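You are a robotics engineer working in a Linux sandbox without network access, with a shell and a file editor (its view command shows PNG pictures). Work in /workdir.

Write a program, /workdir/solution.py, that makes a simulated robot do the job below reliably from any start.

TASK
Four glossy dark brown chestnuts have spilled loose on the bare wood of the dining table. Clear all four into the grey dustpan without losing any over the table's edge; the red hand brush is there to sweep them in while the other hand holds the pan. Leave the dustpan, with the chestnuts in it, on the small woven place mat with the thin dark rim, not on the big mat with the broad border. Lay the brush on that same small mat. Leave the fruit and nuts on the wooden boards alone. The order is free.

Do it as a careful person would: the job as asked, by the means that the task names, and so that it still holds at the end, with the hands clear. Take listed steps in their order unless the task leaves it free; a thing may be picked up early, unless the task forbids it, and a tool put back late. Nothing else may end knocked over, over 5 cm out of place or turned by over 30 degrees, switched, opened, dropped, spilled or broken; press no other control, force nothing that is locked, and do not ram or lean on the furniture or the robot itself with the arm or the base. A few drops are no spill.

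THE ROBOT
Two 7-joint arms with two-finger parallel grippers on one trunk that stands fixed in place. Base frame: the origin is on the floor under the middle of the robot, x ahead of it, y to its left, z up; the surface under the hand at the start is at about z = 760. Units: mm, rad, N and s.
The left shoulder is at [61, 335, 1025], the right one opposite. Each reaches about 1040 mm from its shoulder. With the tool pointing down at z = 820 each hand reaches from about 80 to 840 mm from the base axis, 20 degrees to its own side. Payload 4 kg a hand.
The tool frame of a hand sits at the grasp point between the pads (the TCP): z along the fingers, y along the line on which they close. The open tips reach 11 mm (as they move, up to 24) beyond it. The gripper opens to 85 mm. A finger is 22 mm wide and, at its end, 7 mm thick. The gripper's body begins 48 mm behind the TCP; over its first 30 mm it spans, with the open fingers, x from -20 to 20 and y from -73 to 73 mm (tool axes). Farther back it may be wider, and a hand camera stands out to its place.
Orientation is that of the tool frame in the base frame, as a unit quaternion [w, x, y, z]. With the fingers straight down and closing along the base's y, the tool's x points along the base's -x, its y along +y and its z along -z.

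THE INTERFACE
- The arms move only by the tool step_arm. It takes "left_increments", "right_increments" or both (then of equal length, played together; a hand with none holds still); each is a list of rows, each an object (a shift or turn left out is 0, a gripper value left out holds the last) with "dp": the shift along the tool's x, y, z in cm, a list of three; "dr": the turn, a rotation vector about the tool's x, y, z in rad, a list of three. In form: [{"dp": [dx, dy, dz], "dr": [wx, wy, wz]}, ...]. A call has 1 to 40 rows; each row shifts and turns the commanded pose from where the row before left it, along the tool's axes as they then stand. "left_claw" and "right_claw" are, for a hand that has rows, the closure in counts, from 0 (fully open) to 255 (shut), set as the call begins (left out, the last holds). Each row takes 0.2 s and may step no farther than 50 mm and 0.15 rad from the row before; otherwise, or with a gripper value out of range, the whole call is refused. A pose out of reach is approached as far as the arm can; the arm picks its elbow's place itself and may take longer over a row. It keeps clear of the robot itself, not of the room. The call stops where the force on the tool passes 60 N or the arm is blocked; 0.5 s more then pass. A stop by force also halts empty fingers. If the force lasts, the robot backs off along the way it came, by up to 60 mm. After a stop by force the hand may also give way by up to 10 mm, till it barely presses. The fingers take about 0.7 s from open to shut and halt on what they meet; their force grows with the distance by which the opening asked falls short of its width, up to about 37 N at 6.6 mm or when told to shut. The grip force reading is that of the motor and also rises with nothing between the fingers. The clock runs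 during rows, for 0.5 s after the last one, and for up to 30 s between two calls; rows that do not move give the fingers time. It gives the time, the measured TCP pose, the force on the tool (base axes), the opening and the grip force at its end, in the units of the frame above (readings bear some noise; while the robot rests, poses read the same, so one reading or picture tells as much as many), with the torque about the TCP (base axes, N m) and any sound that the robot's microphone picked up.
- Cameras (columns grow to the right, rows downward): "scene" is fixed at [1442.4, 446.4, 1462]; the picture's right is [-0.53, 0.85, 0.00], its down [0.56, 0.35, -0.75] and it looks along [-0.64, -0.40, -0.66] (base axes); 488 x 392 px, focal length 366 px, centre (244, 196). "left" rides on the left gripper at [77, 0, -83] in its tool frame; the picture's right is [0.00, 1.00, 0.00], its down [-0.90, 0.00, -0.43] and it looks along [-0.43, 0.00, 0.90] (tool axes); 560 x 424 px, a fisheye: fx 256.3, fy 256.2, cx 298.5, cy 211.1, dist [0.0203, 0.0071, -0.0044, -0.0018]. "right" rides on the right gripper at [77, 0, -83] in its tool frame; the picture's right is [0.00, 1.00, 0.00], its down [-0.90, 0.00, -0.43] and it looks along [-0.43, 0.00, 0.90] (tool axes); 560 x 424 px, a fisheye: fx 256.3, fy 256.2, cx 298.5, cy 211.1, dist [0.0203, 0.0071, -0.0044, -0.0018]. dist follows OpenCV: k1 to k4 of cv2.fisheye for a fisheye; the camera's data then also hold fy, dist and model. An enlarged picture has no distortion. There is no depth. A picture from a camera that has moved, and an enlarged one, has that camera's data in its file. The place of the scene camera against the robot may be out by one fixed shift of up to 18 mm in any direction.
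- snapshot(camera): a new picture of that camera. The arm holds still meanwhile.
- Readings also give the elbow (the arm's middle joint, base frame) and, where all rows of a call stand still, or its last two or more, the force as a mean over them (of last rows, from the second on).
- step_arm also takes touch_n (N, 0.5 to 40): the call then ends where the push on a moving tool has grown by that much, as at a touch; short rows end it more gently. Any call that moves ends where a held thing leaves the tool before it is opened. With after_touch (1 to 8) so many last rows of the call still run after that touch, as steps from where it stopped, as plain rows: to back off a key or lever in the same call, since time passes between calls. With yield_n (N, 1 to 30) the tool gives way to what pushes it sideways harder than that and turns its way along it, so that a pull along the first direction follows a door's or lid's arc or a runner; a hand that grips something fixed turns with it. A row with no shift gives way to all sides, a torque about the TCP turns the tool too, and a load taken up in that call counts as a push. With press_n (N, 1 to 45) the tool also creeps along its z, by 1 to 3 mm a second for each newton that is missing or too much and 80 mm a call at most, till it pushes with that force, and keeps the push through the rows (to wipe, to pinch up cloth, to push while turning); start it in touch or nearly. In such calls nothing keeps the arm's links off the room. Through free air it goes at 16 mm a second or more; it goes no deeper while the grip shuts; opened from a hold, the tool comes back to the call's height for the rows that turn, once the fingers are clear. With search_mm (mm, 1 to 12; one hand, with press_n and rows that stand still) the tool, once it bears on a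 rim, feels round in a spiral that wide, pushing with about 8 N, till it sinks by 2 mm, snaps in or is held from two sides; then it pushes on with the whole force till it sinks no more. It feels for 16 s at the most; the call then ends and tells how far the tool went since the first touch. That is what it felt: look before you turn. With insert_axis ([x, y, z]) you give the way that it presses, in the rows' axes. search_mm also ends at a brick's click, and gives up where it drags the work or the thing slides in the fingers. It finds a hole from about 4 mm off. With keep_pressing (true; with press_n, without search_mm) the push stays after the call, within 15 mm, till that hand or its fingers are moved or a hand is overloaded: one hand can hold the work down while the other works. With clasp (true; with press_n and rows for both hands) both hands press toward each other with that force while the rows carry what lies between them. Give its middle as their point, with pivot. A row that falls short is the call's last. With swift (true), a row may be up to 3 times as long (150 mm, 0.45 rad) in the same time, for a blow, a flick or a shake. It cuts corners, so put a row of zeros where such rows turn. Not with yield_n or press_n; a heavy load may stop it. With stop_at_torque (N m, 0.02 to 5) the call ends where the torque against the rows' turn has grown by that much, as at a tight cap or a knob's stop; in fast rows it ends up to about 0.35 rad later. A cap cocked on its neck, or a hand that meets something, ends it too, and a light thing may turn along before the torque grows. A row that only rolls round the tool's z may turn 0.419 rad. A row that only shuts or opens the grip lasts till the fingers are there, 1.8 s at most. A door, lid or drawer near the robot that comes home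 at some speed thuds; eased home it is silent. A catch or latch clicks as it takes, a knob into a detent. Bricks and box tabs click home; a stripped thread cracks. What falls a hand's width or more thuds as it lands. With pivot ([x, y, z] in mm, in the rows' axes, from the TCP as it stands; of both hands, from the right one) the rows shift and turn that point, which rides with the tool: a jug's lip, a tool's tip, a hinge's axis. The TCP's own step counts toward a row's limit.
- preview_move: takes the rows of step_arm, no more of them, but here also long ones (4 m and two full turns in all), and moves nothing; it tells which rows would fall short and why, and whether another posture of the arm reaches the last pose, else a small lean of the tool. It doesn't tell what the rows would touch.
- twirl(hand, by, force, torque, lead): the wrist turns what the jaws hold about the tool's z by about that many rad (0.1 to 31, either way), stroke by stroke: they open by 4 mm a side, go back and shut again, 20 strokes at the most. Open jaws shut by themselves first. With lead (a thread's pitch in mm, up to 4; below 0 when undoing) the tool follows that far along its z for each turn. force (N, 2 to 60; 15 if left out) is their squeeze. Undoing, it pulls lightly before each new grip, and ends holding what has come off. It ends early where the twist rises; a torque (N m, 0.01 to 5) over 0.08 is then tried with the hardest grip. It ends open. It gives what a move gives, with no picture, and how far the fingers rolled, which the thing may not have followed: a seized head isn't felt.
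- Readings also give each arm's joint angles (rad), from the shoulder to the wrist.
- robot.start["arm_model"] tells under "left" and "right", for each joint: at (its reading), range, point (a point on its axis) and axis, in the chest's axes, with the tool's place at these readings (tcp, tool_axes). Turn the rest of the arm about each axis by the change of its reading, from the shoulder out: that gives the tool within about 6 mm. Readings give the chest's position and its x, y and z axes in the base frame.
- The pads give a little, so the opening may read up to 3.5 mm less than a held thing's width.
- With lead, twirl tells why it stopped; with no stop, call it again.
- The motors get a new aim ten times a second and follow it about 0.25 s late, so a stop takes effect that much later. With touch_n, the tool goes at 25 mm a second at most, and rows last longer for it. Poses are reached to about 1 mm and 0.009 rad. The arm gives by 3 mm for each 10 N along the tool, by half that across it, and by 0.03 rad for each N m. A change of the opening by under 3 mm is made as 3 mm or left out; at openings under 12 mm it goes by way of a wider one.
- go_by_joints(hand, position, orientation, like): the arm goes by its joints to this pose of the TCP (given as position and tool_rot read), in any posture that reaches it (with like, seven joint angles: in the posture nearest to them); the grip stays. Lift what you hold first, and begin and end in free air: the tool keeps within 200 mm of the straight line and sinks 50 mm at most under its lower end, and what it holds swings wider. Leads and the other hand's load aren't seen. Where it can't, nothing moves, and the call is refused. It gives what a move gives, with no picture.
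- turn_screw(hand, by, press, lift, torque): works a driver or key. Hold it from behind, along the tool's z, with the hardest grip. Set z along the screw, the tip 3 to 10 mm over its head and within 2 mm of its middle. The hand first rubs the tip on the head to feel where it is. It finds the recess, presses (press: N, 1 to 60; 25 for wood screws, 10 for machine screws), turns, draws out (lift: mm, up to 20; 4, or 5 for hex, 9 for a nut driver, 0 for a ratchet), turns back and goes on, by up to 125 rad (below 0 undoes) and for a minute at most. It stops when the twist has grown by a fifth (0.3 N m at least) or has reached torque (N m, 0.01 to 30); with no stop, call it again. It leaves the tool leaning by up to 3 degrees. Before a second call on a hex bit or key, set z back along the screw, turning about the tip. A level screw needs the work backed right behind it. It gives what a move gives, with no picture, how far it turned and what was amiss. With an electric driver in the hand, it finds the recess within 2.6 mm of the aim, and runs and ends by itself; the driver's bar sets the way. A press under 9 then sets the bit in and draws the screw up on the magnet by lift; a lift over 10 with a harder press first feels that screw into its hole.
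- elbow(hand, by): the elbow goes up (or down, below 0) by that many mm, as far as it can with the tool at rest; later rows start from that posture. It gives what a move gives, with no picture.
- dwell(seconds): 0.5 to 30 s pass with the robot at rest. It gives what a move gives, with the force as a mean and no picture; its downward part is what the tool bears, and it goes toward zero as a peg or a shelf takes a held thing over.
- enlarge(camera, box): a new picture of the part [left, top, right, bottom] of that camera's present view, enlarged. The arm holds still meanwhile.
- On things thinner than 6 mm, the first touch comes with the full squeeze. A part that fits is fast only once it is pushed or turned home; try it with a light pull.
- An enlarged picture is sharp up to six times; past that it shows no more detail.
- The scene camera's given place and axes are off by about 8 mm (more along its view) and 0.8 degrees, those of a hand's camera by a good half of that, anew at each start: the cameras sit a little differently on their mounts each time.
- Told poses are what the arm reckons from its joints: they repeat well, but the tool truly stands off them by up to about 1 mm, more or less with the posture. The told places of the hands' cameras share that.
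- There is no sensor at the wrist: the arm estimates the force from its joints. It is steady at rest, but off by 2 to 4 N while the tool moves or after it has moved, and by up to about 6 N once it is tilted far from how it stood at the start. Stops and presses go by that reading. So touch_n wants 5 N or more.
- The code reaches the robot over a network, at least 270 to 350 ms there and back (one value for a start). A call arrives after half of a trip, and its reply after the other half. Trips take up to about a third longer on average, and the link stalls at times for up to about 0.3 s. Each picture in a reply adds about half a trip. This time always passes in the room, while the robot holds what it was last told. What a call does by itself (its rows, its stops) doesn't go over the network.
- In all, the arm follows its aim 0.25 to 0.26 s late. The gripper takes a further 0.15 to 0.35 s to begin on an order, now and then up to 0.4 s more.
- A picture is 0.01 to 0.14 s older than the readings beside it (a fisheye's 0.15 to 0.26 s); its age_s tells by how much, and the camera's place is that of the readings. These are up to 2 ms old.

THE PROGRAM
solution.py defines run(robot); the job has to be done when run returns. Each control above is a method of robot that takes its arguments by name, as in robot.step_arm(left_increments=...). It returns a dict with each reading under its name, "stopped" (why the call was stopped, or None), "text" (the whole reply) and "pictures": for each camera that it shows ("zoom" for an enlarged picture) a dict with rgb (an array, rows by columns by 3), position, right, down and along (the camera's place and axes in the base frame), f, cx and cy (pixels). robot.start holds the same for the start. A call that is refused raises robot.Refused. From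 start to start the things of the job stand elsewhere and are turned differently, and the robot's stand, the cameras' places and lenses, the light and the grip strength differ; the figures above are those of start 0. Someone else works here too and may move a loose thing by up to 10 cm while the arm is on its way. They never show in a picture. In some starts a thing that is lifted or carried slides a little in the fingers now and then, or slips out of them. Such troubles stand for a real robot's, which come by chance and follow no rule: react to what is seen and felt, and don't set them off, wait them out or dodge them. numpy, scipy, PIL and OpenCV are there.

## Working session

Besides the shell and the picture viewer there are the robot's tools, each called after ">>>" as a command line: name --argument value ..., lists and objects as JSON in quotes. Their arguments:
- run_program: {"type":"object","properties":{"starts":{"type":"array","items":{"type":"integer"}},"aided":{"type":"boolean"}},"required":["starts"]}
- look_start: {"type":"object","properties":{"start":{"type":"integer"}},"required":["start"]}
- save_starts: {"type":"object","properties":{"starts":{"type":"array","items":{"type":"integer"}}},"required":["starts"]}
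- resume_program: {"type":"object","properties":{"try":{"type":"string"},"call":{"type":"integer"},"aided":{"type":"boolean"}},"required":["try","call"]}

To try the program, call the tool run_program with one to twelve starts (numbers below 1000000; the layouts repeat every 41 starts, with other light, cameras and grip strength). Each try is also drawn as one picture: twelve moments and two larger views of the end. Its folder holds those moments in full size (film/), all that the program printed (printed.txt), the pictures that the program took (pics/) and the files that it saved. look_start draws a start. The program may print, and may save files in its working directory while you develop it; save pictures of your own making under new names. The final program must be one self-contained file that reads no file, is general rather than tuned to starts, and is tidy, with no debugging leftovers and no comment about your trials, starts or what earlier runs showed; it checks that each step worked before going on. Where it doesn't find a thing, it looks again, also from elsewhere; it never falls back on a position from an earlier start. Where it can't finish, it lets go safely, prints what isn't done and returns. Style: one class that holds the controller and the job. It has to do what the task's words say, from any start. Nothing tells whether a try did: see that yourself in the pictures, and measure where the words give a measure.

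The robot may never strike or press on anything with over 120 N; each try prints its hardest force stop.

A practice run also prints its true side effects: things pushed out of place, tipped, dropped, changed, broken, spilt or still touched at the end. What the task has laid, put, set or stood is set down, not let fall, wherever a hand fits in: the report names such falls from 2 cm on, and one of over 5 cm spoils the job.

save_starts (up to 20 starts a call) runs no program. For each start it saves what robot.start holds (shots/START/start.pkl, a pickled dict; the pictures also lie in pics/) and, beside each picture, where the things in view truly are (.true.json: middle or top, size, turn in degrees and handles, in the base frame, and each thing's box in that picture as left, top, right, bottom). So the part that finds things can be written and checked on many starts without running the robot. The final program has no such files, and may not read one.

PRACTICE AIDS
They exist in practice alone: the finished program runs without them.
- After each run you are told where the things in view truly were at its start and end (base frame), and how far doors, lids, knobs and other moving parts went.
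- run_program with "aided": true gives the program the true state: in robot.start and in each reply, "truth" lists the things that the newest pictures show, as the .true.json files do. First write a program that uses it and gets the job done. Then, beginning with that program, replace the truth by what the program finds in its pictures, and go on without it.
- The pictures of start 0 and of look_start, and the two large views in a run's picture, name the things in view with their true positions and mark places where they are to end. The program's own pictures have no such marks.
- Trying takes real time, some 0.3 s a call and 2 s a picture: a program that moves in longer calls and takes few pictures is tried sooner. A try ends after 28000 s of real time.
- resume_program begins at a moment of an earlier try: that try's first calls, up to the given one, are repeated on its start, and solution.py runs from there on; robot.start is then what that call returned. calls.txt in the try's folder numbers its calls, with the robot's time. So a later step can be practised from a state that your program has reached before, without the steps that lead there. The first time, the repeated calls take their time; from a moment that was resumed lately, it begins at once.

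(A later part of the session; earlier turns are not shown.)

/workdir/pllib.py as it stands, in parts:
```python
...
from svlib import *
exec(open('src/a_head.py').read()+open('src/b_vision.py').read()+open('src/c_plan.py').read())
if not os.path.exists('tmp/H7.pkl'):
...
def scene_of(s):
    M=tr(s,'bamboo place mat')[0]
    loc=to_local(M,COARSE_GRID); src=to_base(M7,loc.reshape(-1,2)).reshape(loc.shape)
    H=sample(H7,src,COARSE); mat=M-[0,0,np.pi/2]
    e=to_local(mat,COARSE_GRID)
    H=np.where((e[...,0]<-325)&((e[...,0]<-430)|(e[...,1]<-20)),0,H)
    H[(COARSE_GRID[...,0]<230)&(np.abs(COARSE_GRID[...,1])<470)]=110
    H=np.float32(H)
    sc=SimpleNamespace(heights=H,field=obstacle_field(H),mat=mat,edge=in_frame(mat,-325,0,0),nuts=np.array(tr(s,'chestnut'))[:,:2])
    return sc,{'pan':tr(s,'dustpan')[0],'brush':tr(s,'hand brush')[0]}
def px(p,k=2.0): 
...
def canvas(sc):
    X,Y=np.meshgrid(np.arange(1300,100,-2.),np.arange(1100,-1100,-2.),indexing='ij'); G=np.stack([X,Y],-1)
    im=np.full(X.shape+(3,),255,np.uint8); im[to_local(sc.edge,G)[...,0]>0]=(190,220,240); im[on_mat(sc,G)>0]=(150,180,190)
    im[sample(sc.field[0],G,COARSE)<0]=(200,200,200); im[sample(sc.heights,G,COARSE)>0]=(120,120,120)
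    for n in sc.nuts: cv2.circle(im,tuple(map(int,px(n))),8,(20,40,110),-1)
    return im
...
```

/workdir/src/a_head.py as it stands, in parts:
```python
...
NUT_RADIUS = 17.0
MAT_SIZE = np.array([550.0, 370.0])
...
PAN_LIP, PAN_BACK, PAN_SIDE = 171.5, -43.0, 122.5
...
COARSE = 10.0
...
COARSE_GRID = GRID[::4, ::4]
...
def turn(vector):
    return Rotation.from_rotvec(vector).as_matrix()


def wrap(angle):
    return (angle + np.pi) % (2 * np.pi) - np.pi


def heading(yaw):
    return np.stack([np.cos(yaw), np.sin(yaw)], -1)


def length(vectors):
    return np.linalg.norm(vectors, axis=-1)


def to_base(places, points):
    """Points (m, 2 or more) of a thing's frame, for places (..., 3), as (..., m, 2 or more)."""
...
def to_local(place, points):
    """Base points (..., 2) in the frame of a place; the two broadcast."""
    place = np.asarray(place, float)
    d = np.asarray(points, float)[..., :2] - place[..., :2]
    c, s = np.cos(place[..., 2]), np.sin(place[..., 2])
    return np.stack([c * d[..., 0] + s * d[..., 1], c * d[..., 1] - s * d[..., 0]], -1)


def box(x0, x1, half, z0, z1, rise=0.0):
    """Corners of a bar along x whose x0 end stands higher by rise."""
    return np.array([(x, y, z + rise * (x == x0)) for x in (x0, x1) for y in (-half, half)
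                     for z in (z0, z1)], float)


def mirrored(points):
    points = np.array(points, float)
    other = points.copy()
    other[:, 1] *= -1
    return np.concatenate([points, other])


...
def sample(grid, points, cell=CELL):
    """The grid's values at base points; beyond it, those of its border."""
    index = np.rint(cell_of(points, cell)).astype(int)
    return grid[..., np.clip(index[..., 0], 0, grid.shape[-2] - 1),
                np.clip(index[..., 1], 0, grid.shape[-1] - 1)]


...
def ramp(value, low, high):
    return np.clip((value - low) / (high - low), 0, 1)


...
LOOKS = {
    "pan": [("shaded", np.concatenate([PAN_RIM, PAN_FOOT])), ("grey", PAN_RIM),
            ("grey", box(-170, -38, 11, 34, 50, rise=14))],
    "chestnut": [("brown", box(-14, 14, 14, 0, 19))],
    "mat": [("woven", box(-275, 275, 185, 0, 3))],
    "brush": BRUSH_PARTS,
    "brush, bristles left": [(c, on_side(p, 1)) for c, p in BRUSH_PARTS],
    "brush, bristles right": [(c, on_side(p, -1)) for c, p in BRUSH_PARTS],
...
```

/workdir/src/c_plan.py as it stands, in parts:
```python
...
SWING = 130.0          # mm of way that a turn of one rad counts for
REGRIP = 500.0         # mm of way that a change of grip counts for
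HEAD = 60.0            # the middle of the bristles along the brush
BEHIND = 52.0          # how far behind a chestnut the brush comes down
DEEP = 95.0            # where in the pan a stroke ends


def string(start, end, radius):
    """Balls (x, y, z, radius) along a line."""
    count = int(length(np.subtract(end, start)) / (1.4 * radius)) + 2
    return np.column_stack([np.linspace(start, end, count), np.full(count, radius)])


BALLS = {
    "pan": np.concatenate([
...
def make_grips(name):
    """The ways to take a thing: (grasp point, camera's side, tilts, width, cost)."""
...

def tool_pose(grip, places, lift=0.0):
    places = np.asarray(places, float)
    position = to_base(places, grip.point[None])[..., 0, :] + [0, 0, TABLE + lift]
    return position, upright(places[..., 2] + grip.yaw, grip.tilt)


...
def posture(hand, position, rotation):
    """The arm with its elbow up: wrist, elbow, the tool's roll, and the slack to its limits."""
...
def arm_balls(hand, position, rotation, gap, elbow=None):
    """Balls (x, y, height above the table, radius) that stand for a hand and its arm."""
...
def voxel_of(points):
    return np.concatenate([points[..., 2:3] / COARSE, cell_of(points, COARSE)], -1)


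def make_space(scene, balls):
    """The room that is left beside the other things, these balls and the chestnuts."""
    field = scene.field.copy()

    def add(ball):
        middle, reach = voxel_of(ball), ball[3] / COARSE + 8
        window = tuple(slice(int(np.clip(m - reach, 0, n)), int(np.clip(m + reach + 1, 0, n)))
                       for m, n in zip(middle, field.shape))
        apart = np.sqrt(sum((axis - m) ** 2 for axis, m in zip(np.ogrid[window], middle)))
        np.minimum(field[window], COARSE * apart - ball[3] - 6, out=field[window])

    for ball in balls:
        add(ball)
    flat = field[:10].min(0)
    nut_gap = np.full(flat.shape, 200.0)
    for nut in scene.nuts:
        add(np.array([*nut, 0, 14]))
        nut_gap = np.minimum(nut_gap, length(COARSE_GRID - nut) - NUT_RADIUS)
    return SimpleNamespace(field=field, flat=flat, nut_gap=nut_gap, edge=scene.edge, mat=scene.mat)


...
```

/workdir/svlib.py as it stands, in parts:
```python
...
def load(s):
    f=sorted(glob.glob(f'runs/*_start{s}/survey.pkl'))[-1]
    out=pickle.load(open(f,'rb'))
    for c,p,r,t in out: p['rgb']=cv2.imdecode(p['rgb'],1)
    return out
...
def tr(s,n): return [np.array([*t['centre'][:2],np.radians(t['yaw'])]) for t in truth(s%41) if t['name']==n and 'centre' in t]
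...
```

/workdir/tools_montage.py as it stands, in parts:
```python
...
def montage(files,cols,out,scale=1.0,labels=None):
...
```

```bash
cd /workdir; python3 - <<'E'
s=open('src/c_plan.py').read()
a=s.index("BALLS = {"); b=s.index("def tool_pose")
s=s[:a]+'''def make_grips(name, ways):
    """Grips from rows of: grasp point, the camera's side, tilts, width, cost, fit for the work."""
    return [SimpleNamespace(name=name, hand=hand, point=np.array(point, float), yaw=yaw, tilt=tilt,
                            width=width, cost=cost, work=work and hand == WORK_HAND[name])
            for hand in HANDS for point, yaw, tilts, width, cost, work in ways for tilt in tilts]


def pan_body():
    ways = [((-85, 0, 44), 0, (0.75,), 22, 0, True), ((-85, 0, 44), 0, (0.35,), 22, 60, True),
            ((-85, 0, 44), 0, (0, 0.95), 22, 100, False),
            ((-100, 0, 47), np.pi, (0, 0.4), 22, 60, False)]
    for wall in (-121, 121):
        ways += [((20, wall, 34), np.pi, (0, 0.4, 0.75), 3, 130, False),
                 ((45, wall, 28), np.pi, (1.0,), 3, 400, False),
                 ((20, wall, 35), 0, (0, 0.4), 3, 140, False),
                 ((-42, 0.55 * wall, 38), -np.copysign(np.pi / 2, wall), (0.4, 0.8), 3, 180, False)]
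    balls = np.concatenate([
        mirrored(string((160, 111, 8), (-32, 111, 44), 14)),
        string((-32, -90, 44), (-32, 90, 44), 14), string((160, -90, 0), (160, 90, 0), 14),
        mirrored(string((10, 50, 0), (115, 50, 0), 50)), string((-55, 0, 44), (-160, 0, 55), 13)])
    return SimpleNamespace(balls=balls, grips=make_grips("pan", ways),
                           foot=box(-10, 100, 55, 0, 0), middle=np.array([[45.0, 0]]), overhang=-25)


def brush_body(side):
    """The brush on its bristles (side 0), or toppled with them pointing to that side."""
    y, z = (-24 * side, 26) if side else (0, 62)
    ways = [((-45, y, z), 0, (0.3,), 22, 0, True), ((-45, y, z), 0, (0.7,), 22, 100, True),
            ((-45, y, z), np.pi, (0,), 22, 100, True), ((-45, y, z), np.pi, (0.4,), 22, 60, False),
            ((-45, y, z), 0, (0,), 22, 40, False), ((-105, y, z + 4), 0, (0.8,), 22, 300, False)]
    if side:
        balls = np.concatenate([mirrored(string((0, 19, 18), (122, 19, 18), 21)),
                                string((-30, y, 18), (-130, 1.2 * y, 18), 13)])
    else:
        ways += [((30, 0, 56), np.pi, (0, 0.4, 0.8), 36, 70, False),
                 ((60, 0, 56), 0, (0, 0.5), 36, 100, False),
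                 ((100, 0, 56), np.pi, (0.4, 0.8), 36, 250, False)]
        balls = np.concatenate([string((0, 0, 45), (122, 0, 45), 21),
                                string((-30, 0, 60), (-130, 0, 66), 13)])
    face = 39.0 if side else 19.0
    return SimpleNamespace(balls=balls, grips=make_grips("brush", ways),
                           foot=box(-14, 136, face, 0, 0), middle=np.array([[25.0, 0]]), overhang=60,
                           face=face, sides=np.array([side] if side else [1, -1], float))


BODIES = {"pan": pan_body(), "brush": brush_body(0),
          "brush, bristles left": brush_body(1), "brush, bristles right": brush_body(-1)}


def upright(yaw, tilt):
    """Tool axes with the camera toward yaw and the fingers leaning that way by tilt."""
    c, s = np.cos(tilt), np.sin(tilt)
    return turn(np.multiply.outer(yaw, [0, 0, 1.0])) @ np.array([[c, 0, s], [0, -1, 0], [s, 0, -c]])


'''+s[b:]
s=s.replace('''BEHIND = 52.0          # how far behind a chestnut the brush comes down
DEEP = 95.0            # where in the pan a stroke ends
''','''BEHIND = 34.0          # from a chestnut's middle to the brush's face where that comes down
DEEP = 78.0            # how far into the pan the brush's face goes
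WORK_HAND = {"pan": "left", "brush": "right"}
OTHER = {"pan": "brush", "brush": "pan"}
''')
a=s.index("def make_space"); 
s=s[:a]+'''def balls_of(thing):
    """Balls that stand for a thing and for the arm that holds it."""
    balls = to_base(thing.place, BODIES[thing.look].balls)
    if thing.grip is None:
        return balls
    pose = tool_pose(thing.grip, thing.place)
    return np.concatenate([balls, arm_balls(thing.grip.hand, *pose, thing.grip.width)], -2)


def make_space(scene, balls=()):
    """The room that is left beside the other things, these balls and the chestnuts."""
    field = scene.field.copy()

    def add(ball):
        middle, reach = voxel_of(ball), ball[3] / COARSE + 8
        window = tuple(slice(int(np.clip(m - reach, 0, n)), int(np.clip(m + reach + 1, 0, n)))
                       for m, n in zip(middle, field.shape))
        apart = np.sqrt(sum((axis - m) ** 2 for axis, m in zip(np.ogrid[window], middle)))
        np.minimum(field[window], COARSE * apart - ball[3] - 6, out=field[window])

    for ball in balls:
        add(ball)
    flat = field[:10].min(0)
    nut_gap = np.full(flat.shape, 200.0)
    for nut in scene.nuts:
        add(np.array([*nut, 0, 12]))
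        nut_gap = np.minimum(nut_gap, length(COARSE_GRID - nut) - NUT_RADIUS)
    return SimpleNamespace(field=field, flats=np.stack([flat, nut_gap]), edge=scene.edge,
                           mat=scene.mat, nuts=scene.nuts, refused=scene.refused)


def on_table(space, points):
    return to_local(space.edge, points)[..., 0]


def on_mat(space, points):
    return (MAT_SIZE / 2 - np.abs(to_local(space.mat, points))).min(-1)


def toll(slack, comfort):
    """0 with comfortable slack, 3 with almost none, and no way without."""
    return np.where(slack > 0, 3 * ramp(slack, comfort, 0) ** 2, np.inf)


def way_between(a, b):
    return np.hypot(length(a[..., :2] - b[..., :2]), SWING * wrap(a[..., 2] - b[..., 2]))


def thing_room(space, look, places):
    """How far a thing keeps from obstacles and from chestnuts, and its weight from the edge."""
    body = BODIES[look]
    balls = to_base(places, body.balls)
    room, nuts = (sample(space.flats, balls, COARSE) - balls[..., 3]).min(-1)
    inland = on_table(space, to_base(places, body.middle))[..., 0]
    return np.minimum(room, inland + body.overhang), nuts, inland


def arm_room(space, grip, places):
    """The least slack of the arm in its limits and beside obstacles."""
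    position, rotation = tool_pose(grip, places.reshape(-1, 3))
    slack = posture(grip.hand, position, rotation)[3]
    for hand, spot, axes in space.refused:
        if hand == grip.hand:
            apart = length(position - spot) + 150 * length((rotation - axes).reshape(-1, 9))
            slack = np.minimum(slack, apart - 70)
    able = slack > -80
    balls = arm_balls(grip.hand, position[able], rotation[able], grip.width + 30)
    index = np.clip(np.rint(voxel_of(balls)).astype(int), 0, np.array(space.field.shape) - 1)
    clear = (space.field[tuple(np.moveaxis(index, -1, 0))] - balls[..., 3]).min(-1)
    slack[able] = np.minimum(slack[able], clear)
    return slack.reshape(places.shape[:-1])


def rest_room(space, look, places):
    """How well a thing can be left at places: on the table, level and clear of chestnuts."""
    foot = to_base(places, BODIES[look].foot)
    room = np.minimum(on_table(space, foot).min(-1) - 5, thing_room(space, look, places)[1] - 10)
    if look == "brush":
        inside = on_mat(space, foot)
        room = np.minimum(room, np.maximum(inside.min(-1), -inside.max(-1)) - 5)
    return room


def excused(slack, places, start_slack, start):
    """A thing that is already in a tight spot may leave it."""
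    return slack + max(4 - start_slack, 0) * ramp(way_between(places, start), 150, 70)


def thing_toll(space, thing, places):
    room, nuts, inland = thing_room(space, thing.look, places)
    room = excused(room, places, thing_room(space, thing.look, thing.place)[0], thing.place)
    return 1 + toll(room, 35) + 3 * ramp(nuts, 20, 5) + 5 * ramp(inland, 70, 0)


def arm_toll(space, thing, grip, places):
    slack = arm_room(space, grip, places)
    if grip is thing.grip:
        slack = excused(slack, places, arm_room(space, grip, thing.place), thing.place)
    return toll(slack, 25)


def line(a, b, step=8.0):
    """Places from a to b, turning the short way."""
    change = np.append(b[:2] - a[:2], wrap(b[2] - a[2]))
    return a + np.linspace(0, 1, int(way_between(a, b) / step) + 2)[:, None] * change


def trace(path, step=8.0):
    return np.concatenate([path[:1]] + [line(a, b, step)[1:] for a, b in zip(path, path[1:])])


def line_cost(space, thing, grip, a, b):
    places = line(a, b)
    tolls = thing_toll(space, thing, places) + arm_toll(space, thing, grip, places)
    return tolls.mean() * max(way_between(a, b), 1e-3)


def straighten(space, thing, grip, path):
    """Cut the corners of a path wherever that costs no more."""
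    steps = [min(line_cost(space, thing, grip, a, b), 12 * way_between(a, b))
             for a, b in zip(path, path[1:])]
    kept = [0]
    while kept[-1] < len(path) - 1:
        first = kept[-1]
        kept.append(next((last for last in range(len(path) - 1, first + 1, -1)
                          if line_cost(space, thing, grip, path[first], path[last])
                          <= 1.05 * sum(steps[first:last])), first + 1))
    return path[kept]


def all_places(xs, ys):
    return np.stack(np.meshgrid(xs, ys, np.arange(24) * np.pi / 12), -1).reshape(-1, 3)


def lattice(space, step):
    places = all_places(np.arange(100, 1200, step), np.arange(-1150, 1151, step))
    return places[(on_table(space, places) > -70) & (length(places[:, :2]) < 1180)]


def plan_legs(space, thing, grips, end, end_cost):
    """The cheapest legs that take a thing to an end, with a change of grip between them.

    end is a place to try beside the lattice, and end_cost(grip, places, is_end) is the cost of
    stopping at places. None if there is no way.
    """
    held = thing.grip
    if held and end_cost(held, end[None], np.array([True]))[0] == 0:
        if line_cost(space, thing, held, thing.place, end) < 2 * way_between(thing.place, end) + 100:
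            return [SimpleNamespace(grip=held, path=np.array([thing.place, end]), leave=False)]
    nodes = np.concatenate([[thing.place, end], lattice(space, 25.0)])
    base = thing_toll(space, thing, nodes)
    usable = np.isfinite(base)
    nodes, base, is_end = nodes[usable], base[usable], (np.arange(len(nodes)) == 1)[usable]
    count = len(nodes)
    tree = cKDTree(np.column_stack([nodes[:, :2], SWING * heading(nodes[:, 2])]))
    a, b = tree.query_pairs(44, output_type="ndarray").T
    span = way_between(nodes[a], nodes[b]) + 0.01
    rest = REGRIP + 40 * toll(rest_room(space, thing.look, nodes), 25)
    grips = list(grips) + ([held] if held else [])
    tolls = [arm_toll(space, thing, grip, nodes) for grip in grips]

    arrival = np.where(np.arange(count) == 0, 0.0, np.inf)
    stages, best = [], (np.inf, 0, 0, 0)
    while len(stages) < 5 and arrival.min() < best[0]:
        costs, parents = np.full((len(grips), count), np.inf), {}
        for number, (grip, extra) in enumerate(zip(grips, tolls)):
            entry = arrival + (0 if grip is held else grip.cost + 120 * extra)
            sources = np.flatnonzero(np.isfinite(entry))
            if not len(sources) or (held and (grip is held) == bool(stages)):
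                continue
            weight = span * (base[a] + extra[a] + base[b] + extra[b]) / 2
            ok = np.isfinite(weight)
            graph = sparse.csr_matrix(
                (np.concatenate([weight[ok], weight[ok], entry[sources] + 1]),
                 (np.concatenate([a[ok], b[ok], np.full(len(sources), count)]),
                  np.concatenate([b[ok], a[ok], sources]))), (count + 1, count + 1))
            reached, parents[number] = dijkstra(graph, indices=count, return_predecessors=True)
            costs[number] = reached[:count] + 60 * extra
            near = np.flatnonzero(costs[number] < best[0])
            if len(near):
                total = costs[number, near] + end_cost(grip, nodes[near], is_end[near])
                best = min(best, (total.min(), len(stages), number, near[total.argmin()]))
        stages.append((parents, costs.argmin(0)))
        arrival = costs.min(0) + rest
    if not np.isfinite(best[0]):
        return None

    _, last, number, node = best
    legs = []
    for stage in range(last, -1, -1):
        number = number if stage == last else stages[stage][1][node]
        parents, path = stages[stage][0][number], [node]
        while parents[path[-1]] != count:
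            path.append(parents[path[-1]])
        node = path[-1]
        legs.insert(0, SimpleNamespace(grip=grips[number], leave=stage < last, path=straighten(
            space, thing, grips[number], nodes[path[::-1]])))
    return legs


def changed(thing, **values):
    return SimpleNamespace(**{**vars(thing), **values})


def after(things, legs):
    """The things as they will be after these legs."""
    things = dict(things)
    for leg in legs:
        things[leg.grip.name] = changed(things[leg.grip.name], place=leg.path[-1],
                                        grip=None if leg.leave else changed(leg.grip))
    return things


def free_grips(thing, other):
    """Grips by a hand that doesn't hold the other thing, and that spare the thing's load."""
    return [grip for grip in BODIES[thing.look].grips
            if not (other and other.grip and other.grip.hand == grip.hand)
            and (length(thing.load - grip.point[:2]) > 50 * (grip.width < 10)).all()]


def plan_bring(scene, things, name, goals):
    """Legs that bring a thing to its goal, the other one making way or freeing its hand."""
    thing, other, goal = things[name], things[OTHER[name]], goals[name]

    def arrived(grip, _, is_end):
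        fits = goal.grip is None or same_grip(grip, goal.grip)
        return np.where(is_end & fits, 0, np.inf)

    def plan(beside, hands_beside):
        space = make_space(scene, balls_of(beside) if beside else ())
        return plan_legs(space, thing, free_grips(thing, hands_beside), goal.place, arrived)

    legs = plan(other, other)
    if legs and len(legs) <= 3:
        return legs
    wished = plan(None, other) or (other.grip and plan(None, None))
    if not wished or (legs and len(legs) <= len(wished) + 1):
        return legs
    swept = make_space(scene, np.concatenate([
        balls_of(changed(thing, place=place, grip=leg.grip))
        for leg in wished for place in trace(leg.path, 60.0)]))
    needed = {leg.grip.hand for leg in wished}

    def aside(grip, places, is_end):
        stays = rest_room(swept, other.look, places) if grip.hand in needed else arm_room(
            swept, grip, places)
        return (60 * (toll(thing_room(swept, other.look, places)[0] - 15, 30) + toll(stays, 20))
                + np.where(is_end, 0, 300) + REGRIP * (not grip.work and grip.hand not in needed))

    first = plan_legs(make_space(scene, balls_of(thing)), other, free_grips(other, thing),
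                      goals[OTHER[name]].place, aside)
    if not first:
        return legs
    first[-1].leave = first[-1].grip.hand in needed
    other = after(things, first)[OTHER[name]]
    second = plan(other, other)
    return first + second if second else legs


def same_grip(a, b):
    return all(np.array_equal(value, vars(b)[key]) for key, value in vars(a).items())


def plan_goals(scene, things, goals):
    """Legs that bring pan and brush to their goals; a goal without a grip is to be left there."""
    legs = []
    for name in ("pan", "brush", "pan", "brush", "pan"):
        thing, goal = after(things, legs)[name], goals[name]
        there = way_between(thing.place, goal.place) < 1
        if there and (same_grip(thing.grip, goal.grip) if thing.grip and goal.grip
                      else thing.grip is goal.grip):
            continue
        more = plan_bring(scene, after(things, legs), name, goals) if len(legs) < 10 else None
        if not more:
            return None
        more[-1].leave = goal.grip is None
        legs += more
    brush = after(things, legs)["brush"]
    return legs if way_between(brush.place, goals["brush"].place) < 1 else None


def in_frame(frames, x, y, yaw):
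    """Places given in the frames of other places; all broadcast."""
    frames = np.asarray(frames, float)
    c, s = np.cos(frames[..., 2]), np.sin(frames[..., 2])
    return np.stack(np.broadcast_arrays(frames[..., 0] + c * x - s * y,
                                        frames[..., 1] + s * x + c * y, frames[..., 2] + yaw), -1)


def work_grips(space, thing, places):
    """For each row of places, the cheapest working grip that holds the thing at all of them."""
    grips = [grip for grip in BODIES[thing.look].grips if grip.work]
    costs = np.array([
        60 * toll(arm_room(space, grip, places).min(-1), 25)
        + (grip.cost if not thing.grip else 0 if same_grip(grip, thing.grip) else grip.cost + REGRIP)
        for grip in grips])
    return costs.min(0), np.array(grips, object)[costs.argmin(0)]


def rate_strokes(space, brush, frames, first, last, across, side):
    """Strokes along the -x of frames: the brush's face from first to last, its middle at across.

    Gives each one's places, cost and grip, and which chestnuts it takes along.
    """
    along = first[:, None] + (last - first)[:, None] * np.linspace(0, 1, 7)
    places = in_frame(frames[:, None], along + BODIES[brush.look].face,
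                      (across - side * HEAD)[:, None], side[:, None] * np.pi / 2)
    room, nut_room, inland = thing_room(space, brush.look, places)
    cost, grips = work_grips(space, brush, places)
    cost += 60 * (toll(room.min(1), 30) + toll(nut_room[:, 0] - 5, 10)) + 0.5 * (first - last)
    cost += 200 * ramp(inland, 40, -20).mean(1)

    x, y = np.moveaxis(to_local(frames[:, None], space.nuts), -1, 0)
    off = np.abs(y - across[:, None])
    met = (x < first[:, None] + 15) & (x > last[:, None] - 25) & (off < 100)
    taken = met & (off < 52)
    start = on_table(space, space.nuts)
    end = on_table(space, in_frame(frames[:, None], last[:, None] - NUT_RADIUS, y, 0))
    inward = -np.cos(frames[:, 2:] - space.edge[2])
    danger = 80 * toll(end - np.minimum(start, 70), 40) + 900 * ramp(start, 70, 30) * ramp(
        inward, 0.5, 0)
    cost += np.where(met, danger + ~taken * (300 + 900 * ramp(start, 90, 40)), 0).sum(1)
    return places, cost, grips, taken


def rate_pans(space, pan, places):
    """The cost and the grip of holding the pan at places, ready for chestnuts."""
    room, nut_room, _ = thing_room(space, "pan", places)
    cost, grips = work_grips(space, pan, places[:, None])
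    way = way_between(places, pan.place)
    cost += np.where(way < 1, 0, 300 + 0.5 * way + 60 * (toll(room, 30) + toll(nut_room - 8, 15)))
    lip = to_base(places, [(PAN_LIP, -70), (PAN_LIP, 70)])
    front = to_base(places, [(x, y) for x in (PAN_LIP, 120, 70) for y in (-PAN_SIDE, 0, PAN_SIDE)])
    cost += 60 * toll(on_table(space, lip).min(-1), 40)
    cost += 250 * ((on_mat(space, front).max(-1) > -5) & (on_mat(space, lip).min(-1) < 5))
    return cost, grips


def rate_sweeps(space, things, pans, x, y):
    """Sweeps into the pan at these places, of a chestnut at x and y in its frame."""
    cost, pan_grips = rate_pans(space, things["pan"], pans)
    sides = BODIES[things["brush"].look].sides
    fit = np.repeat(np.flatnonzero(np.isfinite(cost) & (np.abs(y) < 56) & (x > DEEP)), len(sides))
    pans, cost, pan_grips, x, y = (value[fit] for value in (pans, cost, pan_grips, x, y))
    strokes, extra, grips, taken = rate_strokes(
        space, things["brush"], pans, x + BEHIND, np.full(len(x), DEEP),
        np.clip(y - np.clip(y, -30, 30), -14, 14), np.resize(sides, len(x)))
    cost += extra + 2 * np.abs(y)
    return [SimpleNamespace(cost=cost[k] - 300 * max(taken[k].sum() - 1, 0), pan=pans[k], inside=True,
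                            pan_grip=pan_grips[k], stroke=strokes[k], grip=grips[k], taken=taken[k])
            for k in np.flatnonzero(np.isfinite(cost))]


def direct_sweeps(space, things):
    nuts = space.nuts
    index, yaw, gap, offset = (axis.ravel() for axis in np.meshgrid(
        np.arange(len(nuts)), np.arange(24) * np.pi / 12, [55, 100, 160, 240], [-30, 0, 30]))
    pans = in_frame(np.column_stack([nuts[index], yaw]), -PAN_LIP - gap, offset, 0)
    pans = np.concatenate([[things["pan"].place] * len(nuts), pans])
    return rate_sweeps(space, things, pans,
                       *to_local(pans, nuts[np.append(np.arange(len(nuts)), index)]).T)


def gathering_sweeps(space, things):
    """Strokes that only bring a chestnut in front of the pan, or nearer to there."""
    pans = np.concatenate([[things["pan"].place], lattice(space, 50.0)])
    mouth = PAN_LIP + 110
    ready = rate_sweeps(space, things, pans, np.full(len(pans), mouth), np.zeros(len(pans)))
    if not ready:
        return []
    mouths = to_base([way.pan for way in ready], [(mouth, 0)])[:, 0]
    index, yaw, far, across, side = (axis.ravel() for axis in np.meshgrid(
        np.arange(len(space.nuts)), np.arange(24) * np.pi / 12, [60.0, 110, 170, 240, 320],
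        [-30.0, 0, 30], BODIES[things["brush"].look].sides))
    frames = np.column_stack([space.nuts[index], yaw])
    strokes, cost, grips, taken = rate_strokes(
        space, things["brush"], frames, np.full(len(far), BEHIND), NUT_RADIUS - far, across, side)
    ways = []
    for k in np.flatnonzero(np.isfinite(cost)):
        left = length(mouths - in_frame(frames[k], -far[k], 0, 0)[:2])
        rest = np.array([way.cost for way in ready]) + 5 * np.maximum(left - 25, 0)
        rest[left > length(mouths - frames[k, :2]) - 40] = np.inf
        for best in np.argsort(rest)[:2]:
            ways.append(changed(ready[best], cost=250 + cost[k] + rest[best], stroke=strokes[k],
                                grip=grips[k], taken=taken[k], inside=False))
    return [way for way in ways if np.isfinite(way.cost)]


def keeps_apart(things, way):
    """Whether the brush and its arm stay clear of the pan and its arm all through a stroke."""
    still = balls_of(changed(things["pan"], place=way.pan, grip=way.pan_grip))
    moving = balls_of(changed(things["brush"], place=way.stroke, grip=way.grip))
    apart = (length(moving[..., None, :3] - still[:, :3]) - moving[..., None, 3] - still[:, 3]).min(0)
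    brush, pan = (len(BODIES[things[name].look].balls) for name in ("brush", "pan"))
    return apart[brush:, pan:].min() > 30 and (way.inside or apart.min() > 15)


def plan_sweep(scene, things):
    """The next stroke, and the legs that make pan and brush ready for it; None if there is none."""
    space = make_space(scene)
    ways = direct_sweeps(space, things)
    if min((way.cost for way in ways), default=np.inf) > 600:
        ways += gathering_sweeps(space, things)
    tried = []
    for way in sorted(ways, key=lambda way: way.cost):
        if any(way_between(way.pan, old.pan) + way_between(way.stroke[0], old.stroke[0]) < 120
               for old in tried) or not keeps_apart(things, way):
            continue
        legs = plan_goals(scene, things, {
            "pan": SimpleNamespace(place=way.pan, grip=way.pan_grip),
            "brush": SimpleNamespace(place=way.stroke[0], grip=way.grip)})
        if legs is not None:
            return way, legs
        tried.append(way)
        if len(tried) == 8:
            break
    return None


def mat_places(space, thing):
    """Places for a thing that lie wholly on the mat, the cheapest first, and their costs."""
    local = all_places(np.arange(-260, 261, 10.0), np.arange(-170, 171, 10.0))
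    places = np.concatenate([[thing.place], in_frame(space.mat, *local.T)])
    margin = mat_margin(space, thing.look, places)
    places, margin = places[margin > 8], margin[margin > 8]
    way = way_between(places, thing.place)
    holds = [60 * toll(arm_room(space, grip, places), 25) + grip.cost * (grip is not thing.grip)
             + (0 if grip is thing.grip else 2 * REGRIP if thing.grip else 0)
             for grip in free_grips(thing, None) + ([thing.grip] if thing.grip else [])]
    cost = np.where((way < 1) & (thing.grip is None), -2000,
                    np.min(holds, 0) + 0.5 * way + 150 * toll(margin - 8, 30))
    order = np.argsort(cost)[:np.isfinite(cost).sum()]
    return places[order], cost[order]


def mat_margin(space, look, places):
    return on_mat(space, to_base(places, np.concatenate([p for _, p in LOOKS[look]]))).min(-1)


def plan_tidy(scene, things):
    """Legs that leave pan and brush on the mat, side by side; None if there are none."""
    space = make_space(scene)
    (pans, pan_cost), (brushes, brush_cost) = (mat_places(space, things[name]) for name in OTHER)
    pans, pan_cost = (value[::len(pans) // 500 + 1] for value in (pans, pan_cost))
    brushes, brush_cost = (value[:6000][::min(len(brushes), 6000) // 1500 + 1]
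                           for value in (brushes, brush_cost))
    points = to_base(brushes, BODIES[things["brush"].look].balls)
    cost = np.empty((len(pans), len(brushes)))
    for row, pan in enumerate(pans):
        local = to_local(pan, points)
        apart = np.min([length(np.maximum(np.abs(local - middle) - half, 0)) for middle, half in
                        (((64, 0), (108, PAN_SIDE)), ((-107, 0), (65, 11)))], 0) - points[..., 3]
        cost[row] = pan_cost[row] + brush_cost + 100 * toll(apart.min(-1) - 20, 40)
    for _ in range(8):
        if not np.isfinite(cost).any():
            break
        row, column = np.unravel_index(cost.argmin(), cost.shape)
        legs = plan_goals(scene, things, {
            "pan": SimpleNamespace(place=pans[row], grip=None),
            "brush": SimpleNamespace(place=brushes[column], grip=None)})
        if legs is not None:
            return legs
        cost[way_between(pans, pans[row])[:, None] + way_between(brushes, brushes[column]) < 120] = np.inf
    return None
'''
open('src/c_plan.py','w').write(s)
s=open('pllib.py').read()
s=s.replace("nuts=np.array(tr(s,'chestnut'))[:,:2])","nuts=np.array(tr(s,'chestnut'))[:,:2],refused=[])")
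s=s.replace("return sc,{'pan':tr(s,'dustpan')[0],'brush':tr(s,'hand brush')[0]}","return sc,{n:SimpleNamespace(look=n,place=tr(s,k)[0],grip=None,load=np.zeros((0,2))) for n,k in (('pan','dustpan'),('brush','hand brush'))}")
open('pllib.py','w').write(s)
E
cat > simjob.py <<'E'
from pllib import *
import argparse
ap=argparse.ArgumentParser(); ap.add_argument('s',nargs='*',type=int); ap.add_argument('-v',action='store_true'); ap.add_argument('-p',type=int,default=0); ap.add_argument('-l',type=int,default=0)
A=ap.parse_args()
def short(legs): return ''.join((l.grip.name[0].upper() if l.grip.hand=='left' else l.grip.name[0])+('.' if l.leave else '') for l in legs)
def drawlegs(sc,T,legs,way=None):
    im=canvas(sc)
    for n in T: thing(im,n,T[n].place,(0,0,0),2)
    for l in legs:
        for p in trace(l.path,60.): thing(im,l.grip.name,p,(255,150,150) if l.grip.name=='pan' else (150,150,255),1)
        thing(im,l.grip.name,l.path[-1],(255,0,0) if l.grip.name=='pan' else (0,0,255),2,l.grip)
    if way is not None: thing(im,'brush',way.stroke[-1],(0,200,255),2,way.grip)
    cv2.putText(im,short(legs),(10,30),0,1,(0,0,0),2)
    return im
def perturb(sc,T,rng):
    for _ in range(200):
        k=rng.integers(0,4); d=heading(rng.uniform(0,6.3))*rng.uniform(50,100)
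        if k<2:
            n=('pan','brush')[k]; p=T[n].place+[*d,rng.uniform(-.4,.4)]; sp=make_space(sc,balls_of(T[OTHER[n]]))
            if min(thing_room(sp,n,p)[0],rest_room(sp,n,p))>0: T[n].place=p; return n
        else:
            i=rng.integers(0,4); p=sc.nuts[i]+d; sp=make_space(sc,np.concatenate([balls_of(t) for t in T.values()]))
            if on_table(sp,p)>28 and sample(sp.flats,p,COARSE).min()>15: sc.nuts[i]=p; return 'nut'
for s in A.s or range(41):
    sc,T=scene_of(s); o=f'{s:2d} '; t0=time.time(); ims=[]
    if A.p: o+=perturb(sc,T,np.random.default_rng(A.p*100+s))+' '
    if A.l: T['brush'].look='brush, bristles '+('left' if A.l>0 else 'right')
    for it in range(12):
        if not len(sc.nuts): break
        r=plan_sweep(sc,T)
        if r is None: o+='FAIL'; ims.append(drawlegs(sc,T,[])); break
        way,legs=r; ims.append(drawlegs(sc,T,legs,way)); T=after(T,legs)
        o+=f"{short(legs)}[{'S' if way.inside else 'g'}{way.taken.sum()} {way.cost:.0f}] "
        d=way.stroke[-1,:2]-way.stroke[0,:2]; d/=length(d); face=BODIES[T['brush'].look].face
        if way.inside:
            T['pan'].load=np.concatenate([T['pan'].load,[(60,y) for y in to_local(way.pan,sc.nuts[way.taken])[:,1]]]); sc.nuts=sc.nuts[~way.taken]
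            T['brush'].place=way.stroke[-1]-[*(d*(PAN_LIP+25-DEEP)),0]
        else:
            for i in np.flatnonzero(way.taken): sc.nuts[i]+=d*((way.stroke[-1,:2]-sc.nuts[i])@d+face+13)
            T['brush'].place=way.stroke[-1]-[*(d*30),0]
    else: o+='LOOP'
    if not len(sc.nuts):
        legs=plan_tidy(sc,T)
        if legs is None: o+='TIDYFAIL'; ims.append(drawlegs(sc,T,[]))
        else:
            ims.append(drawlegs(sc,T,legs)); T=after(T,legs); o+='| '+short(legs)+' m'+' '.join(f'{mat_margin(sc,t.look,t.place):.0f}' for t in T.values())
    print(o,f'{time.time()-t0:.0f}s',flush=True)
    if A.v: montage(ims,3,f'tmp/p{s}.png',0.55)
E
(timeout 550 python3 simjob.py $(seq 0 20) -v > tmp/a.txt 2>&1 & timeout 550 python3 simjob.py $(seq 21 40) -v > tmp/b.txt 2>&1; wait); cat tmp/a.txt tmp/b.txt
```

```text
 0 p.Pb.b[S2 586] Pb[S2 721] | P.b. m36 36 4s
 1 B.p.PP.B.bP[S1 672] bP[S1 558] bP[S1 734] bP[S1 464] | P.b. m22 22 15s
 2 B.p.PP.B.bP[S3 325] bPb[S1 559] | P.b. m42 33 16s
 3 B.p.PP.B.bb.B.Pb[S1 825] Pb[g1 838] b[S1 194] b[g1 693] b[S1 163] bP[g1 852] b[S1 158] | P.b. m36 36 18s
 4 B.p.PP.B.bP[g1 1067] b[S1 194] b[g1 762] Pb[S1 618] bP[S1 515] Pb[g1 915] b[S1 170] | P.b. m42 34 14s
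 5 B.p.PP.B.bP[S2 328] b[S1 211] bP[S1 566] | P.b. m52 42 12s
 6 B.p.PPb.bP[S3 188] bP[S1 545] | P.b. m42 45 12s
 7 b.p.Pb[S1 759] b[g1 528] b[S1 147] bPb[S1 695] Pb[g1 1010] b[S1 129] | P.b. m44 37 11s
 8 B.p.PP.B.bP[S1 627] b[S1 258] bP[S1 461] b[g1 816] b[S1 173] | P.b. m36 33 13s
 9 B.p.PP.B.bP[S1 675] bPb[S1 461] b[S1 313] b[g1 583] b[S1 127] | P.b. m42 36 15s
10 B.p.PP.B.bP[S2 632] bP[S1 537] Pb[S1 661] | P.b. m36 36 15s
11 p.Pb.b[S2 526] bPb[S1 589] bPb[S1 613] | P.b. m42 26 19s
12 B.p.PP.Pb.bP.P[S1 713] b[S1 235] bP[S1 468] FAIL 34s
13 B.p.PP.p.B.bP.P[S1 858] bP[S2 207] b[g1 541] b[S1 135] | P.b. m44 33 40s
14 b.p.Pb[S2 799] bP[S1 521] b[g1 570] b[S1 177] | P.b. m42 22 8s
15 B.p.PPb.bP[S2 449] b[S1 335] bP[S1 510] | P.b. m42 42 11s
16 B.p.PP.B.bP[S2 474] b[S2 -1] | P.b. m42 43 11s
17 b.p.Pb[S1 812] b[g1 525] b[S1 183] b[g1 613] b[S1 179] FAIL 7s
18 B.p.PP.B.bP[S1 676] bPb[S1 711] Pb[S1 822] b[S1 765] | P.b. m44 37 14s
19 b.p.Pb[g1 1870] Pb[g1 1520] bP[S1 860] b[g2 1655] Pb[g2 1549] bPb[S2 436] FAIL 9s
20 b.p.Pb[S2 446] bP[S2 333] | P.b. m42 45 7s
21 B.p.PP.P.B.bP.P[S1 890] bPb[S2 816] bP[S1 471] | P.b. m42 22 34s
22 B.P.Pb[S1 777] bP[S1 485] PPbP[g1 1251] bPb[g1 1014] b[S1 228] b[g1 1491] FAIL 11s
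23 B.p.PP.B.bP[S1 814] bPb[S1 810] bPb[S2 224] | P.b. m44 33 13s
24 b.p.Pb.b.b[g1 1420] b[S1 460] b[g1 1376] Pb[g1 1142] Pb[S1 628] b[g1 638] b[S1 273] b[g1 1407] Pb[g1 1454] bP[S1 655] | P.b.b. m33 36 12s
25 B.p.PP.B.bP[S2 816] b[S1 633] bP[S1 579] | P.b. m42 42 57s
26 p.PP.p.b.bb.p.Pb[S1 669] Pb[g1 939] b[S1 169] Pb[g1 836] b[S1 122] Pb[g1 1009] b[S1 228] | P.b. m52 42 16s
27 B.p.PP.B.bP[S2 389] b[S1 278] Pb[g1 817] b[S1 158] | P.b. m44 24 12s
28 b.p.Pb[g2 932] b[S2 -161] Pb[g1 814] b[S1 127] Pb[g1 918] b[S1 161] | P.b. m44 42 11s
29 B.p.PPb.bP[S1 600] bPb[S1 505] b[g2 680] b[S2 -164] | P.b. m54 45 13s
30 B.p.PP.B.bP[S2 462] bP[S1 509] Pb[g1 846] b[S1 161] | P.b. m32 24 12s
31 B.p.PP.B.bP[S3 441] bP[S1 461] | P.b. m36 36 13s
32 FAIL 60s
33 B.p.Pb.b[g1 918] b[S1 153] b[g2 543] b[S2 -147] Pb[S1 890] | P.b. m44 33 9s
34 FAIL 85s
35 b.p.Pb[S2 716] bP[S1 534] bP[S1 513] | P.b. m42 32 9s
36 B.p.PP.B.bP[S3 416] bPb[S1 520] | P.b. m42 13 12s
37 B.p.PP.B.bP[S2 693] bP[S1 431] b[S1 232] | P.b. m36 36 12s
38 B.p.PP.B.bP[g2 1033] b[S3 -312] b[g1 582] b[S1 175] | P.b. m42 33 31s
39 B.p.PP.B.bP[S1 767] Pb[S2 284] FAIL 37s
40 B.p.Pb[S1 620] bPb[S1 502] bPb[S1 749] Pb[g1 845] b[S1 153] | P.b. m42 32 13s
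```

```bash
cd /workdir; ls; wc -l src/*; cat src/a_head.py
```

```text
camlib.py
devlib.py
exp1.py
exp2.py
exp3.py
exp4.py
exp5.py
exp6.py
fitm.py
kin.py
mont.py
pics
pllib.py
runs
shots
simjob.py
solution.py
src
start0
stats.py
svlib.py
t.py
test_scene.py
test_survey.py
tmp
tools_layout.py
tools_montage.py
tools_truth.py
  128 src/a_head.py
  334 src/b_vision.py
  599 src/c_plan.py
 1061 total
"""Sweep four chestnuts into the dustpan, then leave pan and brush on the small mat.

Lengths are in mm and angles in rad. A thing's place is (x, y, yaw) in the base frame.
In a thing's own frame x points from the handle to the lip or head, and z is the
height above the table.
"""
import itertools
from types import SimpleNamespace

import cv2
import numpy as np
from scipy import ndimage, sparse
from scipy.sparse.csgraph import dijkstra
from scipy.spatial import cKDTree
from scipy.spatial.transform import Rotation

TABLE = 760.0
HANDS = ("left", "right")
CHESTNUTS = 4
NUT_RADIUS = 17.0
MAT_SIZE = np.array([550.0, 370.0])
WOOD_HUE = 0.41
PAN_LIP, PAN_BACK, PAN_SIDE = 171.5, -43.0, 122.5

# The top view: a grid on the table's plane, rows along x and columns along y.
CELL = 2.5
COARSE = 10.0
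ORIGIN = np.array([0.0, -1300.0])
SHAPE = (560, 1040)
GRID = ORIGIN + CELL * np.moveaxis(np.indices(SHAPE), 0, -1).astype(np.float32)
COARSE_GRID = GRID[::4, ::4]


# ---------------------------------------------------------------- geometry

def turn(vector):
    return Rotation.from_rotvec(vector).as_matrix()


def wrap(angle):
    return (angle + np.pi) % (2 * np.pi) - np.pi


def heading(yaw):
    return np.stack([np.cos(yaw), np.sin(yaw)], -1)


def length(vectors):
    return np.linalg.norm(vectors, axis=-1)


def to_base(places, points):
    """Points (m, 2 or more) of a thing's frame, for places (..., 3), as (..., m, 2 or more)."""
    places, points = np.asarray(places, float), np.asarray(points, float)
    c, s = np.cos(places[..., 2:]), np.sin(places[..., 2:])
    out = np.broadcast_to(points, places.shape[:-1] + points.shape).copy()
    out[..., 0] = places[..., :1] + c * points[:, 0] - s * points[:, 1]
    out[..., 1] = places[..., 1:2] + s * points[:, 0] + c * points[:, 1]
    return out


def to_local(place, points):
    """Base points (..., 2) in the frame of a place; the two broadcast."""
    place = np.asarray(place, float)
    d = np.asarray(points, float)[..., :2] - place[..., :2]
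    c, s = np.cos(place[..., 2]), np.sin(place[..., 2])
    return np.stack([c * d[..., 0] + s * d[..., 1], c * d[..., 1] - s * d[..., 0]], -1)


def box(x0, x1, half, z0, z1, rise=0.0):
    """Corners of a bar along x whose x0 end stands higher by rise."""
    return np.array([(x, y, z + rise * (x == x0)) for x in (x0, x1) for y in (-half, half)
                     for z in (z0, z1)], float)


def mirrored(points):
    points = np.array(points, float)
    other = points.copy()
    other[:, 1] *= -1
    return np.concatenate([points, other])


def on_side(points, side):
    """The standing brush's points after it has toppled; side is where its bristles point."""
    return np.stack([points[:, 0], side * (39 - points[:, 2]), 18 + side * points[:, 1]], -1)


def cell_of(points, cell=CELL):
    return (np.asarray(points)[..., :2] - ORIGIN) / cell


def sample(grid, points, cell=CELL):
    """The grid's values at base points; beyond it, those of its border."""
    index = np.rint(cell_of(points, cell)).astype(int)
    return grid[..., np.clip(index[..., 0], 0, grid.shape[-2] - 1),
                np.clip(index[..., 1], 0, grid.shape[-1] - 1)]


def fill(grid, points, value, cell=CELL, corner=0):
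    """Paint the convex hull of base points into a grid."""
    corners = np.rint((cell_of(points, cell) - corner)[:, ::-1] * 16).astype(np.int32)
    cv2.fillConvexPoly(grid, cv2.convexHull(corners), value, shift=4)


def ramp(value, low, high):
    return np.clip((value - low) / (high - low), 0, 1)


def disc(radius):
    return cv2.getStructuringElement(cv2.MORPH_ELLIPSE, (2 * radius + 1, 2 * radius + 1))


# What the cameras see of the things: convex parts, back to front, each with its colour.
PAN_RIM = mirrored([(PAN_LIP, PAN_SIDE, 2), (0, PAN_SIDE, 52), (PAN_BACK, PAN_SIDE, 55)])
PAN_FOOT = mirrored([(PAN_LIP, PAN_SIDE, 0), (PAN_BACK, PAN_SIDE, 0)])
BRUSH_PARTS = [("bristle", box(-16, 136, 19, 0, 48)),
               ("red", mirrored([(x, y, z) for x, y in ((-19, 14), (100, 14), (140, 10))
                                 for z in (51, 61)])),
               ("red", box(-133, -10, 8, 53, 66, rise=8))]
LOOKS = {
    "pan": [("shaded", np.concatenate([PAN_RIM, PAN_FOOT])), ("grey", PAN_RIM),
            ("grey", box(-170, -38, 11, 34, 50, rise=14))],
    "chestnut": [("brown", box(-14, 14, 14, 0, 19))],
    "mat": [("woven", box(-275, 275, 185, 0, 3))],
    "brush": BRUSH_PARTS,
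    "brush, bristles left": [(c, on_side(p, 1)) for c, p in BRUSH_PARTS],
    "brush, bristles right": [(c, on_side(p, -1)) for c, p in BRUSH_PARTS],
}
```

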